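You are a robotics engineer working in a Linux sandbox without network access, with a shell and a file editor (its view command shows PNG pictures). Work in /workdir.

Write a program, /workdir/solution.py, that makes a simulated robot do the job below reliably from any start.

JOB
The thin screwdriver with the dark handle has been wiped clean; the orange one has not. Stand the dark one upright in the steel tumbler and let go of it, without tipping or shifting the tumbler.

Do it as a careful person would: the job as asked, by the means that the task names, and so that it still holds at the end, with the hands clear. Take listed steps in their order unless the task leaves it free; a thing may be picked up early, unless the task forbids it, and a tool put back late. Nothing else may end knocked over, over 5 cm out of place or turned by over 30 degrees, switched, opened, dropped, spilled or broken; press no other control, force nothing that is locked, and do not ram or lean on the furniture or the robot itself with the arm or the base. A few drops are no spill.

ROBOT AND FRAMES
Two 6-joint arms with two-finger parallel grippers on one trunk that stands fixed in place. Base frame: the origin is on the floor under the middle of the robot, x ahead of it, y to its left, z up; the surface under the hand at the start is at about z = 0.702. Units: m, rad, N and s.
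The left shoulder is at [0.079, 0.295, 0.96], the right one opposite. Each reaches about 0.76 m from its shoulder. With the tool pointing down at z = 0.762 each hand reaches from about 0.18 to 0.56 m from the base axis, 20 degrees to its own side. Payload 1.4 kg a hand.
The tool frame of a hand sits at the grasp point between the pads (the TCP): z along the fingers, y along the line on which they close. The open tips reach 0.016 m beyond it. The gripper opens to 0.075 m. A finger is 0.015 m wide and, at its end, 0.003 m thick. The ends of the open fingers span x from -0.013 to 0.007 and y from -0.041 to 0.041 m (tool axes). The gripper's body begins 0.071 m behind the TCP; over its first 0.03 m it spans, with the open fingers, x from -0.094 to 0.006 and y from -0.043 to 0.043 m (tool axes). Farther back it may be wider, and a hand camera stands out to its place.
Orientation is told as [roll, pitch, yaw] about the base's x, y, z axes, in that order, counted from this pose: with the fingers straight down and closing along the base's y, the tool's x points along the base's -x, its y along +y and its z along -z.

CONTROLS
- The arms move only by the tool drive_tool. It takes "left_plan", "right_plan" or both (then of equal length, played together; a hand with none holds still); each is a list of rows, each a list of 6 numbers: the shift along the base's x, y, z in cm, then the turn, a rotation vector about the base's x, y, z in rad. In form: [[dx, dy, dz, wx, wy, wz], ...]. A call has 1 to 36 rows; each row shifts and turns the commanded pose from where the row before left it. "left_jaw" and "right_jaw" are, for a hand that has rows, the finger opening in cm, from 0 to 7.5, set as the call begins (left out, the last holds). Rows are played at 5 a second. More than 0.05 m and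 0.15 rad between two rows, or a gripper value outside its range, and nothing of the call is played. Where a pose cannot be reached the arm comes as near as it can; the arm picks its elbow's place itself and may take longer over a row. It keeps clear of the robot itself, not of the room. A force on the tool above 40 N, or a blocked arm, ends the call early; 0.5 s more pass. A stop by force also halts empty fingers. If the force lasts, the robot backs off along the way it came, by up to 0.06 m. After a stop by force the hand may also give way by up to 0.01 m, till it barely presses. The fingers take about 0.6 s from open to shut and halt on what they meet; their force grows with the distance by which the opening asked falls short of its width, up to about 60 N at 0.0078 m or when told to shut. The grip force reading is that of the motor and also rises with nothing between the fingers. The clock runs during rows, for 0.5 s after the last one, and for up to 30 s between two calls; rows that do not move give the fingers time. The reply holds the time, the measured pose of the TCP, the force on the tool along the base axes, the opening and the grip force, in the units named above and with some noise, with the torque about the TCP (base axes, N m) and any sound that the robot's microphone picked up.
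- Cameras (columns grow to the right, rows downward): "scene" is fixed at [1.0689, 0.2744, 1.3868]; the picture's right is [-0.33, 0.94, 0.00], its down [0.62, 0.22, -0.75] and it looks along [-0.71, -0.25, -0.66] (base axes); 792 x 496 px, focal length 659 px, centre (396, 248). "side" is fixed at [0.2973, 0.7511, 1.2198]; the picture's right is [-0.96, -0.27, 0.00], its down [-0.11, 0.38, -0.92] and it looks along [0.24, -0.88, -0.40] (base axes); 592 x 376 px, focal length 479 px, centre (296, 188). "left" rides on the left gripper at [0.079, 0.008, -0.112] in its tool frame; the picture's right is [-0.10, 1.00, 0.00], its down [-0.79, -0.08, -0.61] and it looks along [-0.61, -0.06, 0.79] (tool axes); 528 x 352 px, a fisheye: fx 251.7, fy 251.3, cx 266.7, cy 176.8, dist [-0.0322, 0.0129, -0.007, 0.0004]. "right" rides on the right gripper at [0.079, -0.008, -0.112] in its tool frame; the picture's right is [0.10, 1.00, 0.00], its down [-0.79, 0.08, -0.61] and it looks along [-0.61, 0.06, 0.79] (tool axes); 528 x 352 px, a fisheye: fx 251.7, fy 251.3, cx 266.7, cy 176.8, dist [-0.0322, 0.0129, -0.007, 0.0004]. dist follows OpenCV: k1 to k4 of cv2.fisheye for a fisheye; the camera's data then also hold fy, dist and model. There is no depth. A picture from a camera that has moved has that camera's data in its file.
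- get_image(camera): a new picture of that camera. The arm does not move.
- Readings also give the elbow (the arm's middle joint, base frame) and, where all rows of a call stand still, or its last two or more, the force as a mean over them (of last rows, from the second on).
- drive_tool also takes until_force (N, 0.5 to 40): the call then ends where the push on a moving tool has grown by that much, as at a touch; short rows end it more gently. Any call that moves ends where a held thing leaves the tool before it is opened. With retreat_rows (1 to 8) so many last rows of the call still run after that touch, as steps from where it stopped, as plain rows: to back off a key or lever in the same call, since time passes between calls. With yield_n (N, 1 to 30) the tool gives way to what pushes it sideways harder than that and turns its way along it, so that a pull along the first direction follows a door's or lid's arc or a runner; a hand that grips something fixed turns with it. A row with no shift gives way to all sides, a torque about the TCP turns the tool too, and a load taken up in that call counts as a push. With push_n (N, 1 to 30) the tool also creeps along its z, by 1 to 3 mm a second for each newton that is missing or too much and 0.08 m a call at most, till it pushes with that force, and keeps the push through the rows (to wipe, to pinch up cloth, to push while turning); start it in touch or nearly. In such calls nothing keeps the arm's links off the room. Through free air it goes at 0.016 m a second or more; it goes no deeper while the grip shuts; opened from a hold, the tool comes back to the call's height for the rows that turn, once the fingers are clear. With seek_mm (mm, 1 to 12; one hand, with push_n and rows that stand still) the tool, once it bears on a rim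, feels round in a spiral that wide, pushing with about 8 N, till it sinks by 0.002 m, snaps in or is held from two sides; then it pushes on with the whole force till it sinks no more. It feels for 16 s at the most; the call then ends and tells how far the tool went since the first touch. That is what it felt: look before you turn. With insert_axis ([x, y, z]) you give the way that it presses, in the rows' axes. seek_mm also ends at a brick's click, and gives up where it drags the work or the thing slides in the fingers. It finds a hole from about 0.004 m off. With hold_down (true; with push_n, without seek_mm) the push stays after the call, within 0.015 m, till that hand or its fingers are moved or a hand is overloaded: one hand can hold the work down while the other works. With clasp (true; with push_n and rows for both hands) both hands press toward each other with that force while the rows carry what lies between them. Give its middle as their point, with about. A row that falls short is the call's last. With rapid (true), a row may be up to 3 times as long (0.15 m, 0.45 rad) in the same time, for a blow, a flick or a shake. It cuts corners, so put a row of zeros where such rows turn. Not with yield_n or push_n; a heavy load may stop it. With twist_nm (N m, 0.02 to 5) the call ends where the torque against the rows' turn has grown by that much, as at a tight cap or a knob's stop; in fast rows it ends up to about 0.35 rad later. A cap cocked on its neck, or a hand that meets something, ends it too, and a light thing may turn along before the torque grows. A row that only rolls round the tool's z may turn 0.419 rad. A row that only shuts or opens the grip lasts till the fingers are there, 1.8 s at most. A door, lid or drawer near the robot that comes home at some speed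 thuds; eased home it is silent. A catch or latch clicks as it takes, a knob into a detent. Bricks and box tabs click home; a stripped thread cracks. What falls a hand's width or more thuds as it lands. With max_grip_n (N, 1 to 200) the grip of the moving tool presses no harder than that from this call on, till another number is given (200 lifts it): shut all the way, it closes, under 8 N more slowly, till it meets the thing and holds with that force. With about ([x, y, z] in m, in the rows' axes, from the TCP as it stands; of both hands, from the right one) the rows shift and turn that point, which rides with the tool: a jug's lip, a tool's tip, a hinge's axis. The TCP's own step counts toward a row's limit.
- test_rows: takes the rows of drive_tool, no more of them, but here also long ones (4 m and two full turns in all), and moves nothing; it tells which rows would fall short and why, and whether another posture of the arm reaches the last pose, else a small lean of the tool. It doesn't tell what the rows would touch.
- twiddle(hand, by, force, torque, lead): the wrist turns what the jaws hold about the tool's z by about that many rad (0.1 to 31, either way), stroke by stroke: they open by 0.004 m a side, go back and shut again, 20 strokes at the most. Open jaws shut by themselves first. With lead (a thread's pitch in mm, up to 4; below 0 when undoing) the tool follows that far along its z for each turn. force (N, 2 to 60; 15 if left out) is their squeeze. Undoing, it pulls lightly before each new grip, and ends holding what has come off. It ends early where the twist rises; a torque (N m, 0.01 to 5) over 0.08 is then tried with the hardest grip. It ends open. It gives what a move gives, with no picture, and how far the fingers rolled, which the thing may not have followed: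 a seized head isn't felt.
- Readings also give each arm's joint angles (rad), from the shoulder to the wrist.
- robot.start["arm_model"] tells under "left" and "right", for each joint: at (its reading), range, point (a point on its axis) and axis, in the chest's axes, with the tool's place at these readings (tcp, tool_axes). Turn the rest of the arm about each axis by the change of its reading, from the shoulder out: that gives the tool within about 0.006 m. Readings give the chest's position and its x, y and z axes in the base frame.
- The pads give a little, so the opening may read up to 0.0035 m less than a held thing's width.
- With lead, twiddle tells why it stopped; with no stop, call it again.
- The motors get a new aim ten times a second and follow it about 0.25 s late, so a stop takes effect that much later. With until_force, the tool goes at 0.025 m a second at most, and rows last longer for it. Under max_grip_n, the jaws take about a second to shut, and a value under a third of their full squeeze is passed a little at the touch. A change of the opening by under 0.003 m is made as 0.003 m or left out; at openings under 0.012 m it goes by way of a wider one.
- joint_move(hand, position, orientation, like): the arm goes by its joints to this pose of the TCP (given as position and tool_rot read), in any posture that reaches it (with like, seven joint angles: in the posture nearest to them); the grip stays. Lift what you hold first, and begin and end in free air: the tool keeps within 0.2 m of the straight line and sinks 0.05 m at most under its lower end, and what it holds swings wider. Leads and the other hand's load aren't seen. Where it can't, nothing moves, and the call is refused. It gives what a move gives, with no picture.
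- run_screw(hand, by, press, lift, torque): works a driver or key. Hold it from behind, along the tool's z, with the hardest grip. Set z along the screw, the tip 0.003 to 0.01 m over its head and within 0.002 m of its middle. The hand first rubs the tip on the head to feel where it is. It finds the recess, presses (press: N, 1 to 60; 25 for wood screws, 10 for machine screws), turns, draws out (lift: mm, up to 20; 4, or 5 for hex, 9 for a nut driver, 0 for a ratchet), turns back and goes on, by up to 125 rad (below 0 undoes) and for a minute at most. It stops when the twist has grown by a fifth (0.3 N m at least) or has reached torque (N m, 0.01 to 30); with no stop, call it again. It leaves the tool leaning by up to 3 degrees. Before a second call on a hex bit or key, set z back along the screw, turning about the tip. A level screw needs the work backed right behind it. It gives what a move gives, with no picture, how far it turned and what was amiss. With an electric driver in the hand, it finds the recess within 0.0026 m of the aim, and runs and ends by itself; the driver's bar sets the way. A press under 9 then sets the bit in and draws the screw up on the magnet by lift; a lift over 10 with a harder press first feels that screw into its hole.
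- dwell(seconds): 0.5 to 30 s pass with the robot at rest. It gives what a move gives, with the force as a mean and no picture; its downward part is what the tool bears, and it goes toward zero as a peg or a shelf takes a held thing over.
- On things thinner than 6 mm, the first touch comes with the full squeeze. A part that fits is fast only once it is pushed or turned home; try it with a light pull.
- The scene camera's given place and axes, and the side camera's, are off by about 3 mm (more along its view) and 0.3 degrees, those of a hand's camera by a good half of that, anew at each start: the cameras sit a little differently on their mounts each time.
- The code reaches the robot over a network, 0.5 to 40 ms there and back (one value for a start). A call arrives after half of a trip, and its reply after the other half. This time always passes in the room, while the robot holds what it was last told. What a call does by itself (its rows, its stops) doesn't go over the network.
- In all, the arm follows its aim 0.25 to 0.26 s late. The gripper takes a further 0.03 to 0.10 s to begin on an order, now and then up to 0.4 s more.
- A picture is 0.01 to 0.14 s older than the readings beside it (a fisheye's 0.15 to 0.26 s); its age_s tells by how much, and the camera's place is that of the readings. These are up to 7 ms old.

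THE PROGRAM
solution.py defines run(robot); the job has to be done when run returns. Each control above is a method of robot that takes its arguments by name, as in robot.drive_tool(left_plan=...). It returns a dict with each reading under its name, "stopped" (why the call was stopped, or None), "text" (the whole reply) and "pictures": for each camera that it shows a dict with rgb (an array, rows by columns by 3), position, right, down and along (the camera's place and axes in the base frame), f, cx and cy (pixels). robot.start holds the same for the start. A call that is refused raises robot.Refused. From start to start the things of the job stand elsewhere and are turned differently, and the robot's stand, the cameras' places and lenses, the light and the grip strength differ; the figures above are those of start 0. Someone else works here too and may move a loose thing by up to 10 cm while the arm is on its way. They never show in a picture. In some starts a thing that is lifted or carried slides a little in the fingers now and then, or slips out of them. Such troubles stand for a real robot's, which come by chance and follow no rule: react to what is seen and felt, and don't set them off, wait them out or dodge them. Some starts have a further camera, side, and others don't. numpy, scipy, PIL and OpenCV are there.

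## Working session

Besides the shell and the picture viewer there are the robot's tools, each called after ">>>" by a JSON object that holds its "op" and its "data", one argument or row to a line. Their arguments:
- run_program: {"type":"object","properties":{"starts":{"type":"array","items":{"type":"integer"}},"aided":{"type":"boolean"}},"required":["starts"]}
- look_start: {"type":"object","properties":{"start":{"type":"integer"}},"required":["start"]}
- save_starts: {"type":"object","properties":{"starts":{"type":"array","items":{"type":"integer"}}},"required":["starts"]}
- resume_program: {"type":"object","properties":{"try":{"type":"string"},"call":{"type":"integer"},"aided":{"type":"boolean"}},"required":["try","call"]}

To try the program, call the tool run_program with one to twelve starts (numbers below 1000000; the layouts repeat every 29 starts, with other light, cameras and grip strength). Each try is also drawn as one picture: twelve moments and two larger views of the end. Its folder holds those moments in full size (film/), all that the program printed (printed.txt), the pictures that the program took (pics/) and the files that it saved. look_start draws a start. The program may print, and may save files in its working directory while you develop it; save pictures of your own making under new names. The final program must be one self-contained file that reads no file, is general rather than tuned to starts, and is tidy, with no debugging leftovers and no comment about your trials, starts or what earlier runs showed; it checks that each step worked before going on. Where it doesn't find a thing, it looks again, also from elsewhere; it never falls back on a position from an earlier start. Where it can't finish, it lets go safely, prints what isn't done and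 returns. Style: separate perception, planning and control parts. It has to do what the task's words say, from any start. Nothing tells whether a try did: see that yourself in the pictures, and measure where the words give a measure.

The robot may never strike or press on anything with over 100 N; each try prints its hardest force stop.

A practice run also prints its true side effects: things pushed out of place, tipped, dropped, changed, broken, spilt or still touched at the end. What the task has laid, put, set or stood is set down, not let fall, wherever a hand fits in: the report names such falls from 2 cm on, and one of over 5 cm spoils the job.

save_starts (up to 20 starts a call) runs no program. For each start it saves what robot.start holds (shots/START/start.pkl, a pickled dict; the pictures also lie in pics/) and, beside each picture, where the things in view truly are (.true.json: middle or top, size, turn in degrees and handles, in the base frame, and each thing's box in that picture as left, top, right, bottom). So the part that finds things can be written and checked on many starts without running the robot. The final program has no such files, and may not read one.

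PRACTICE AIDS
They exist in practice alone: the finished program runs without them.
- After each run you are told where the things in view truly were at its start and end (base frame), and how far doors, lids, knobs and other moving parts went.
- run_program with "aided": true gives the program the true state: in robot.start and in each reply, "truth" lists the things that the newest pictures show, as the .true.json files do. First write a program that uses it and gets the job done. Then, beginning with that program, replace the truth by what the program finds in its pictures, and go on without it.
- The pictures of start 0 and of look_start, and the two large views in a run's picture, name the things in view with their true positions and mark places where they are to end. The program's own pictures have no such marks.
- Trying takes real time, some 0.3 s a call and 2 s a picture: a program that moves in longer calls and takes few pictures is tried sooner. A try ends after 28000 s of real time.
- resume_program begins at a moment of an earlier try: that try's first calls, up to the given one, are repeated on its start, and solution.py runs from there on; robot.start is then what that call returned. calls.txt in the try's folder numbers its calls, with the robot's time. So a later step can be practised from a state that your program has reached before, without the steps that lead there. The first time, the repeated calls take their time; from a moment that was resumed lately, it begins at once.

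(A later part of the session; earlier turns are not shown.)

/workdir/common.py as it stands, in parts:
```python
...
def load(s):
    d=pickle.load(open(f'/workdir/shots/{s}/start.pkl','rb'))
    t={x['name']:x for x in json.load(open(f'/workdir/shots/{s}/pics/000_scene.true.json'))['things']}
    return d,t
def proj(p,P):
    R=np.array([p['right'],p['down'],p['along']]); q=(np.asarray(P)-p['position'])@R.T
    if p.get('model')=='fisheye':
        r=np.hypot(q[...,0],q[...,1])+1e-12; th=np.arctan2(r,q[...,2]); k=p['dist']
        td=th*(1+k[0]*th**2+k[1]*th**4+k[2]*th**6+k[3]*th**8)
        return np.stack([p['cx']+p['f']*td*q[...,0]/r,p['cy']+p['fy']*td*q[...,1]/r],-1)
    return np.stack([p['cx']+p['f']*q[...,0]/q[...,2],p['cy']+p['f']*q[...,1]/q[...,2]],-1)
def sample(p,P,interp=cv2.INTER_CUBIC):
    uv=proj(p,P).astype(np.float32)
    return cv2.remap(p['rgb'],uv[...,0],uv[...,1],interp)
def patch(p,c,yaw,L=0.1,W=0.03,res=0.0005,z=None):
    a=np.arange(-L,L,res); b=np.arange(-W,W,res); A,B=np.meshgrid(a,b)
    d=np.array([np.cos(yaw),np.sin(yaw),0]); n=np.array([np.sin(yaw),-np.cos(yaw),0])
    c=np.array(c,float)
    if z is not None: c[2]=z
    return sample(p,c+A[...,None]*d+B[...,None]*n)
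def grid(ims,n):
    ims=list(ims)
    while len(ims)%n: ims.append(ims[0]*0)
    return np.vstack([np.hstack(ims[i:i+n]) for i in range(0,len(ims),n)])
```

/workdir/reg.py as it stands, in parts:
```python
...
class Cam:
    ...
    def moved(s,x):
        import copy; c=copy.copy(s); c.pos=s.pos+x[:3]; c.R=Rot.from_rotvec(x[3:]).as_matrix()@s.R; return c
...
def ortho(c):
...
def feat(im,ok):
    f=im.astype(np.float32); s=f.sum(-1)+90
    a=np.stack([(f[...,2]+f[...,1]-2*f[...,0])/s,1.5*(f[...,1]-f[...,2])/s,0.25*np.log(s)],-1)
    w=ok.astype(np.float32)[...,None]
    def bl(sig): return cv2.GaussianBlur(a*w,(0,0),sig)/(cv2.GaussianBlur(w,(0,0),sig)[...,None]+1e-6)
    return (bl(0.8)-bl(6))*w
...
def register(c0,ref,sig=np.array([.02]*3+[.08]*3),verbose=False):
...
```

```bash
cd /workdir; cat > t_reg2.py <<'E'
from reg import *
from common import load
np.set_printoptions(precision=1,suppress=True,linewidth=200)
for s in range(0,40,2):
    d,t=load(s); sc=Cam(d['pictures']['scene']); im,ok=ortho(sc); ref=(feat(im,ok),ok)
    out=[]
    for n in ('left','right'):
        c=Cam(d['pictures'][n]); x,ni,rms=register(c,ref)
        if x is None: out+=[n,'fail']; continue
        tcp=np.array(d[n+'_position']); c2=c.moved(x)
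        out+=[n[0],(c2.pos+c2.R@c.R.T@(tcp-c.pos)-tcp)*1000,np.degrees(x[3:]),ni,'%.1f'%(rms*1000)]
    print(s,*out)
E
python3 t_reg2.py
```

```text
0 l [4.5 5.5 3.4] [2.1 3.1 4. ] 310 0.6 r [1.7 1.  3.9] [ 1.4  1.4 -0.7] 332 0.5
2 l [-13.5  -0.3   8.8] [ 0.6  0.5 -5.1] 257 0.7 r [-13.8 -12.1   7.2] [-4.2  0.4  3.7] 263 0.8
4 l [-3.6 10.1  2.6] [-4.4  1.7 -0.4] 416 0.8 r [ 1.8 13.3 -6.4] [-2.5  2.3 -4.2] 369 1.0
6 l [10.2 15.9  0.1] [ 1.8  4.6 -0.9] 354 0.7 r [ 8.4  1.5 -1.4] [-0.9  0.7 -1.7] 359 0.5
8 l [-14.2   2.2   6.6] [0.  1.4 0.9] 350 0.7 r [-19.2   2.5   5.4] [ 2.5 -0.6  1.6] 334 0.6
10 l [-2.  -4.7  4.1] [0.2 0.5 1.7] 431 0.8 r [-3.3 -5.9  7.3] [ 1.7 -1.1  1. ] 417 0.5
12 l [-2.1  3.7 -2.5] [ 0.4  0.8 -1.5] 269 0.6 r [-1.7  5.9 -1.3] [ 0.9 -2.5 -0.8] 270 0.6
14 l [ 6.  -1.2  1.1] [ 0.7  1.3 -2.2] 308 0.8 r [12.2 -2.8 -3.3] [-3.1  0.2 -1.1] 311 0.5
16 l [1.  6.1 1.1] [0.3 1.9 4.4] 273 0.7 r [-5.9  3.2  1.8] [-1.3 -4.3  0.9] 298 0.8
18 l [ 6.3  6.3 -0.2] [1.4 3.9 2.2] 286 0.6 r [ 6.9 -8.9  0.3] [-3.7 -1.7 -4. ] 269 0.5
20 l [16.8  9.8 -5.9] [ 5.  -1.1  1.5] 316 0.8 r [5.6 8.  0.9] [ 1.6 -0.1  0.3] 394 0.7
22 l [-5.9 -4.9  3.4] [ 0.1 -1.4 -1. ] 304 0.8 r [-6.7 -2.2  3.1] [-1.3 -0.   3.5] 263 0.7
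24 l [-0.8 -3.3 -2.7] [-0.5 -2.3 -0.7] 333 0.7 r [-1.8  4.8  1.4] [ 1.2 -2.1 -1.7] 294 0.6
26 l [-0.4 -4.5  2.4] [-0.4 -1.7  1.4] 400 0.8 r [ 2.9 -5.3 -1.3] [-1.2 -4.5  0. ] 384 0.7
28 l [ 3.1 -5.6  0.1] [ 1.9 -1.8 -2.5] 251 0.8 r [ 2.8 -1.3  0.9] [ 1.1 -1.3 -1.2] 238 0.8
30 l [6.2 5.  1.2] [1.1 1.5 0.7] 336 0.7 r [ 3.6  4.5 -1.3] [-1.   3.5  0.6] 271 0.8
32 l [5.6 8.1 2.6] [ 0.3  2.5 -0.9] 236 0.7 r [ 6.9 -5.   0.2] [-2.1  2.1  0.5] 257 0.5
34 l [ 1.5 -6.5  1.3] [ 1.7 -0.2  2.9] 205 0.7 r [-2.3 -1.9  3.8] [ 0.  -4.   1.3] 198 0.6
36 l [-6.  -7.8 10.6] [ 0.2  0.1 -1.5] 322 0.7 r [ -1.8 -16.8  10. ] [ 0.2 -0.7  3.3] 350 0.8
38 l [-2.2 -2.7  2. ] [ 0.7 -1.6  3.3] 305 0.7 r [-9.8 -3.5  4.5] [-2.9 -2.  -2.3] 300 0.8
```

```bash
cd /workdir
python3 - <<'E'
from common import *
ims=[]
res=0.003
xs=np.arange(1.15,0.0,-res); ys=np.arange(0.6,-0.85,-res)
Y,X=np.meshgrid(ys,xs)
for s in (2,17,26):
    d,t=load(s)
    for z in (0.702,0.942):
        im=sample(d['pictures']['scene'],np.stack([X,Y,X*0+z],-1))[:,:,::-1].copy()
        for x in np.arange(0,1.15,0.1): cv2.line(im,(0,int((1.15-x)/res)),(600,int((1.15-x)/res)),(0,120,0),1); cv2.putText(im,'%.1f'%x,(0,int((1.15-x)/res)),0,0.4,(0,255,0))
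        for y in np.arange(-0.8,0.6,0.1): cv2.line(im,(int((0.6-y)/res),0),(int((0.6-y)/res),600),(0,120,0),1); cv2.putText(im,'%.1f'%y,(int((0.6-y)/res),10),0,0.35,(0,255,0))
        ims.append(im)
cv2.imwrite('view/a.png',grid(ims[::2]+ims[1::2],3))
E
```

```text
(no output)
```

View /workdir/view/a.png

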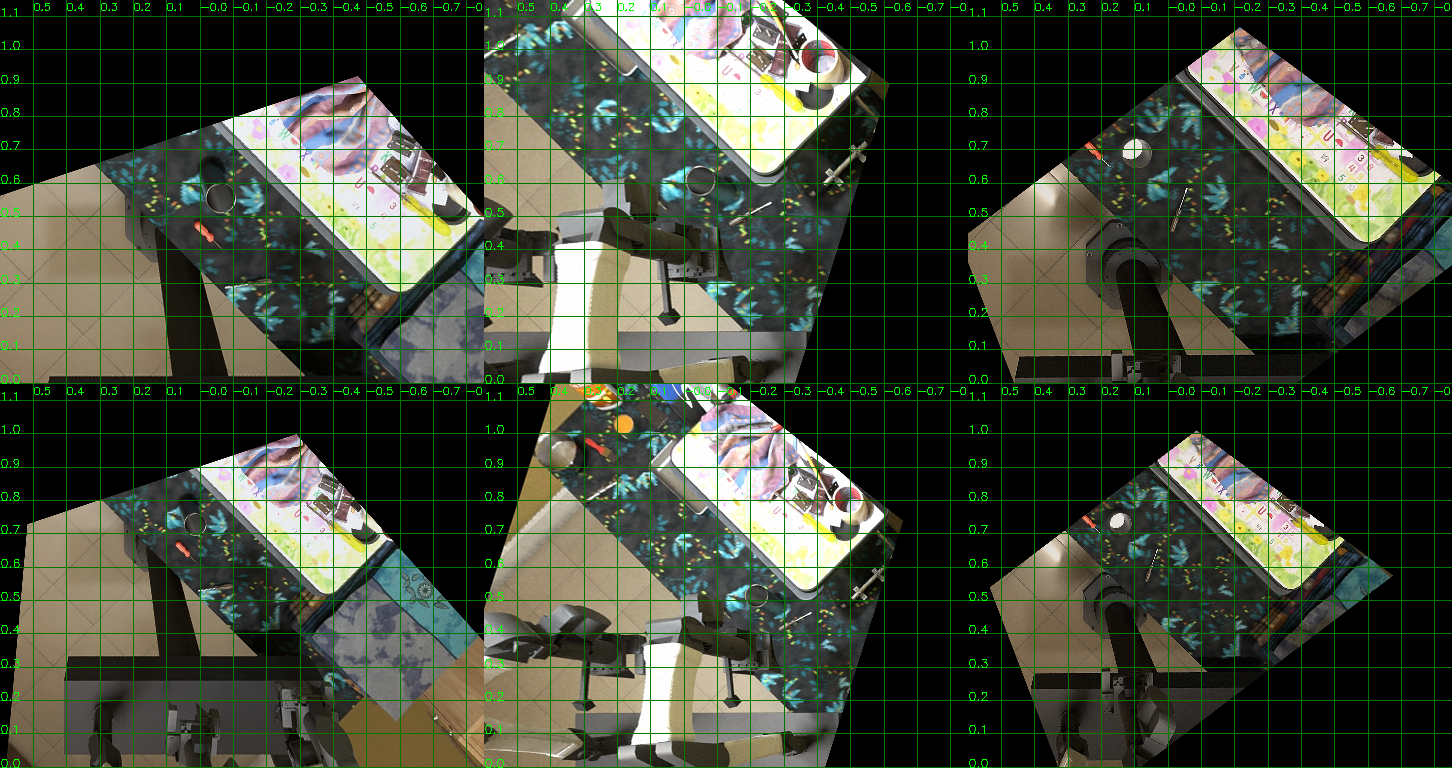

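```bash
cd /workdir
cat > kin.py <<'E'
import numpy as np
from scipy.spatial.transform import Rotation as Rot
DOWN=np.diag([-1.,1,-1])
def turn(axis,angle):
    return Rot.from_rotvec(np.multiply.outer(angle,axis)).as_matrix()
class Kin:
    J=[0,1,3,4,5,6]
    def __init__(s,start,hand):
        m=start['arm_model'][hand]; o=np.array(start['chest position']); A=np.array(start['chest axes']).T
        s.at=np.array(m['at'])[s.J]; s.range=np.array(m['range'])[s.J]
        s.point=np.array(m['point'])[s.J]@A.T+o; ax=np.array(m['axis'])[s.J]@A.T; s.axis=ax/np.linalg.norm(ax,axis=1,keepdims=True)
        s.tcp=A@m['tcp']+o; s.R=Rot.from_matrix(A@np.array(m['tool_axes']).T).as_matrix()
    def fk(s,q):
        q=np.atleast_2d(q); n=len(q); R=np.tile(np.eye(3),(n,1,1)); t=np.zeros((n,3)); pts=[];axs=[]
        for i in range(6):
            p=R@s.point[i]+t; pts.append(p); axs.append(R@s.axis[i])
            R=R@turn(s.axis[i],q[:,i]-s.at[i]); t=p-R@s.point[i]
        return R@s.tcp+t,R@s.R,np.stack(pts,1),np.stack(axs,1)
E
python3 - <<'E'
from kin import *
from common import *
np.set_printoptions(precision=4,suppress=True,linewidth=200)
L=pickle.load(open('runs/003_start20/log.pkl','rb'))
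K=Kin(L[0][1],'right')
for k,r in L[::3]:
    if k=='pic': continue
    p,R,pts,ax=K.fk(np.array(r['right_joint angles'])[K.J])
    Rm=Rot.from_euler('xyz',r['right_tool_rot']).as_matrix()@DOWN
    print((p[0]-r['right_position'])*1000,np.degrees(Rot.from_matrix(R[0]@Rm.T).as_rotvec()))
for h in('left','right'):
    K=Kin(L[0][1],h); q=np.array([0,0,np.pi/2,np.pi/2,np.pi/2,0]); p,R,pts,ax=K.fk(q); print(h,p,R[0].ravel(),'\n',np.hstack([pts[0],ax[0]]))
d,t=load(0); ims=[]
for s,cam,h,box in((0,'side','left',None),(3,'side','right',None),(12,'side','right',None),(6,'scene','left',None),(4,'side','left',None),(13,'scene','right',None)):
    d,t=load(s); p=d['pictures'][cam]; K=Kin(d,h); tcp,R,pts,ax=K.fk(K.at); c=proj(p,tcp[0]+R[0]@[-0.02,0,-0.1]); f=3
    im=cv2.warpAffine(p['rgb'][:,:,::-1],np.array([[f,0,260-f*c[0]],[0,f,330-f*c[1]]]),(520,620),flags=cv2.INTER_CUBIC); im=(255*(im/255.)**0.6).astype(np.uint8)
    def P(x): return tuple(((proj(p,x)-c)*f+[260,330]).astype(int))
    def L_(a,b,col=(0,255,0)): cv2.line(im,P(tcp[0]+R[0]@a),P(tcp[0]+R[0]@b),col,1)
    for y in(-.043,.043):
        L_([-.094,y,-.071],[.006,y,-.071]); L_([-.013,y,.016],[.007,y,.016]); L_([-.094,y,-.101],[.006,y,-.101])
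    for x in(-.094,.006): L_([x,-.043,-.071],[x,.043,-.071])
    L_([-.044,0,-.071],[-.044,0,-.24],(0,0,255)); cv2.circle(im,P(d['pictures'][h]['position']),4,(255,0,0))
    for q in pts[0]: cv2.circle(im,P(q),4,(0,255,255))
    ims.append(im)
cv2.imwrite('view/a.png',grid(ims,3))
E
```

```text
[ 0.1629  0.0999 -0.0707] [-0.0508  0.0466  0.0062]
[-0.4758  0.3555 -0.3524] [0.0101 0.1174 0.0784]
[ 0.0832 -0.1586  0.0619] [ 0.0058 -0.0338  0.0057]
[-0.686   0.0187 -0.1795] [-0.1532  0.0913  0.178 ]
[0.2995 0.4002 0.4527] [ 0.0431 -0.0639  0.0628]
[ 0.4336 -0.0027 -0.1482] [ 0.019  -0.0639  0.005 ]
[-0.3725  0.1636 -0.0114] [-0.0372 -0.1011 -0.0122]
[-0.0512 -0.031  -0.3882] [ 0.0175  0.0354 -0.0266]
[-0.352   0.2106  0.2466] [-0.0203  0.0059 -0.0913]
[-0.2207 -0.0271 -0.4114] [-0.047   0.1157 -0.0162]
left [[0.281  0.3    1.0437]] [-1.      0.     -0.0001  0.      1.      0.      0.0001  0.     -1.    ] 
 [[ 0.06    0.3     0.9191  0.      0.     -1.    ]
 [ 0.0799  0.3     0.96   -0.      1.      0.    ]
 [ 0.08    0.3     1.224  -0.      1.     -0.    ]
 [ 0.325   0.3     1.284  -0.      1.     -0.    ]
 [ 0.3645  0.3     1.21    1.      0.     -0.    ]
 [ 0.325   0.3     1.1748  0.0001 -0.      1.    ]]
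right [[ 0.2811 -0.3     1.0437]] [-1.     -0.0001  0.     -0.0001  1.     -0.0001 -0.     -0.0001 -1.    ] 
 [[ 0.06   -0.3     0.9191  0.      0.      1.    ]
 [ 0.08   -0.2999  0.96   -0.      1.      0.    ]
 [ 0.0801 -0.2999  1.224  -0.      1.      0.    ]
 [ 0.325  -0.3     1.284  -0.      1.     -0.    ]
 [ 0.3645 -0.3     1.21   -1.     -0.      0.0001]
 [ 0.325  -0.2999  1.1747  0.     -0.0001 -1.    ]]
```

View /workdir/view/a.png

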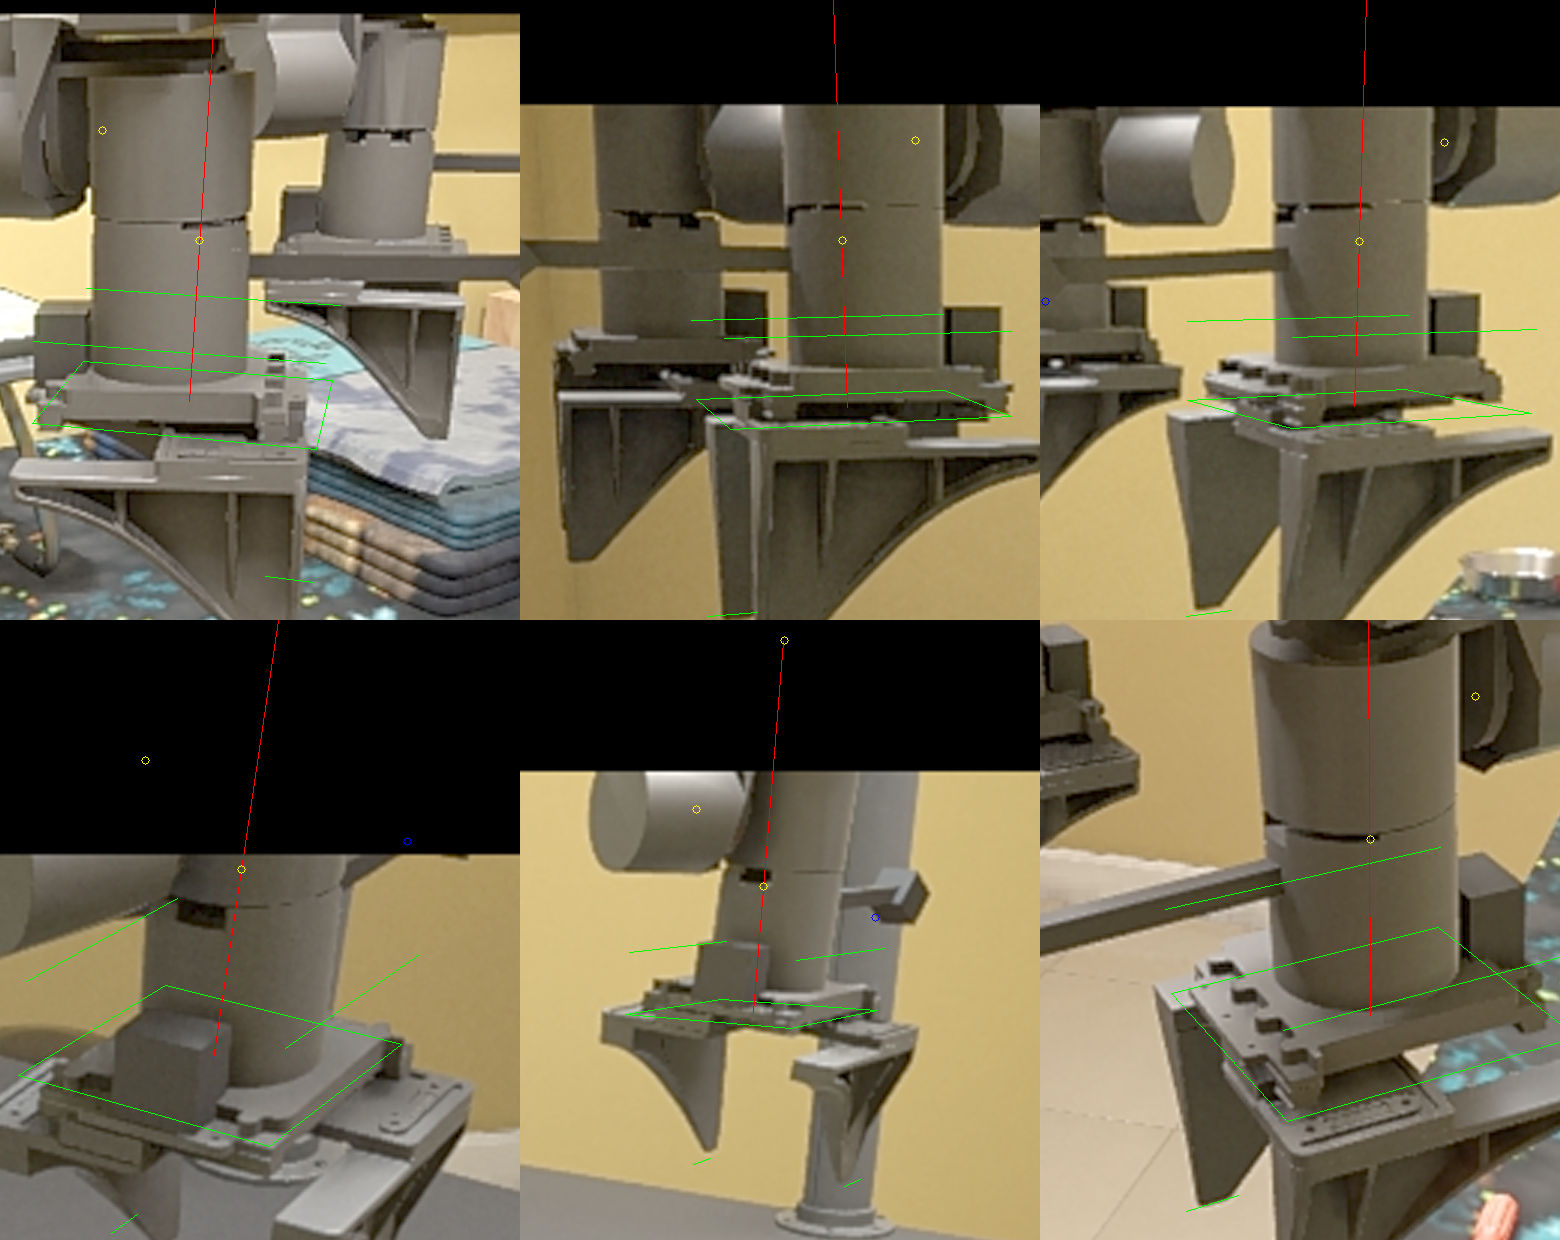

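```bash
cd /workdir
python3 - <<'E'
from common import *
from reg import Cam,ortho
ims=[]
for s in (1,4,9,11,15,17,18,20,29,33,35,3):
    d,t=load(s); x=t['thin screwdriver']; p=d['pictures']['scene']
    big=patch(p,x['centre'],0,L=0.15,W=0.15,res=0.002).reshape(-1,3).astype(float)
    lum=big.sum(1); sel=(lum<np.percentile(lum,60))&(lum>np.percentile(lum,10)); g=np.median(big[sel],0)
    im=patch(p,x['centre'],np.radians(x['yaw']),L=0.1,W=0.035,res=0.00125).astype(np.float32)
    n=np.log((im+8)/(g+8)); print(s,g)
    n=cv2.GaussianBlur(n,(0,0),0.7)
    ch=[(n[...,0]-n[...,2])*400+128,(n[...,0]-n[...,1])*600+128,n.mean(-1)*100+100]
    row=[im[:,:,::-1].astype(np.uint8)]+[cv2.cvtColor(np.clip(c,0,255).astype(np.uint8),cv2.COLOR_GRAY2BGR) for c in ch]
    ims.append(cv2.resize(np.hstack(row),None,fx=2,fy=2,interpolation=cv2.INTER_NEAREST))
cv2.imwrite('view/a.png',np.vstack(ims))
E
```

```text
1 [62. 67. 65.]
4 [34. 38. 35.]
9 [43. 46. 45.]
11 [42. 47. 46.]
15 [46. 47. 45.]
17 [55. 60. 60.]
18 [56. 59. 57.]
20 [49. 55. 55.]
29 [57. 61. 56.]
33 [31. 35. 34.]
35 [46. 49. 48.]
3 [56. 57. 54.]
```

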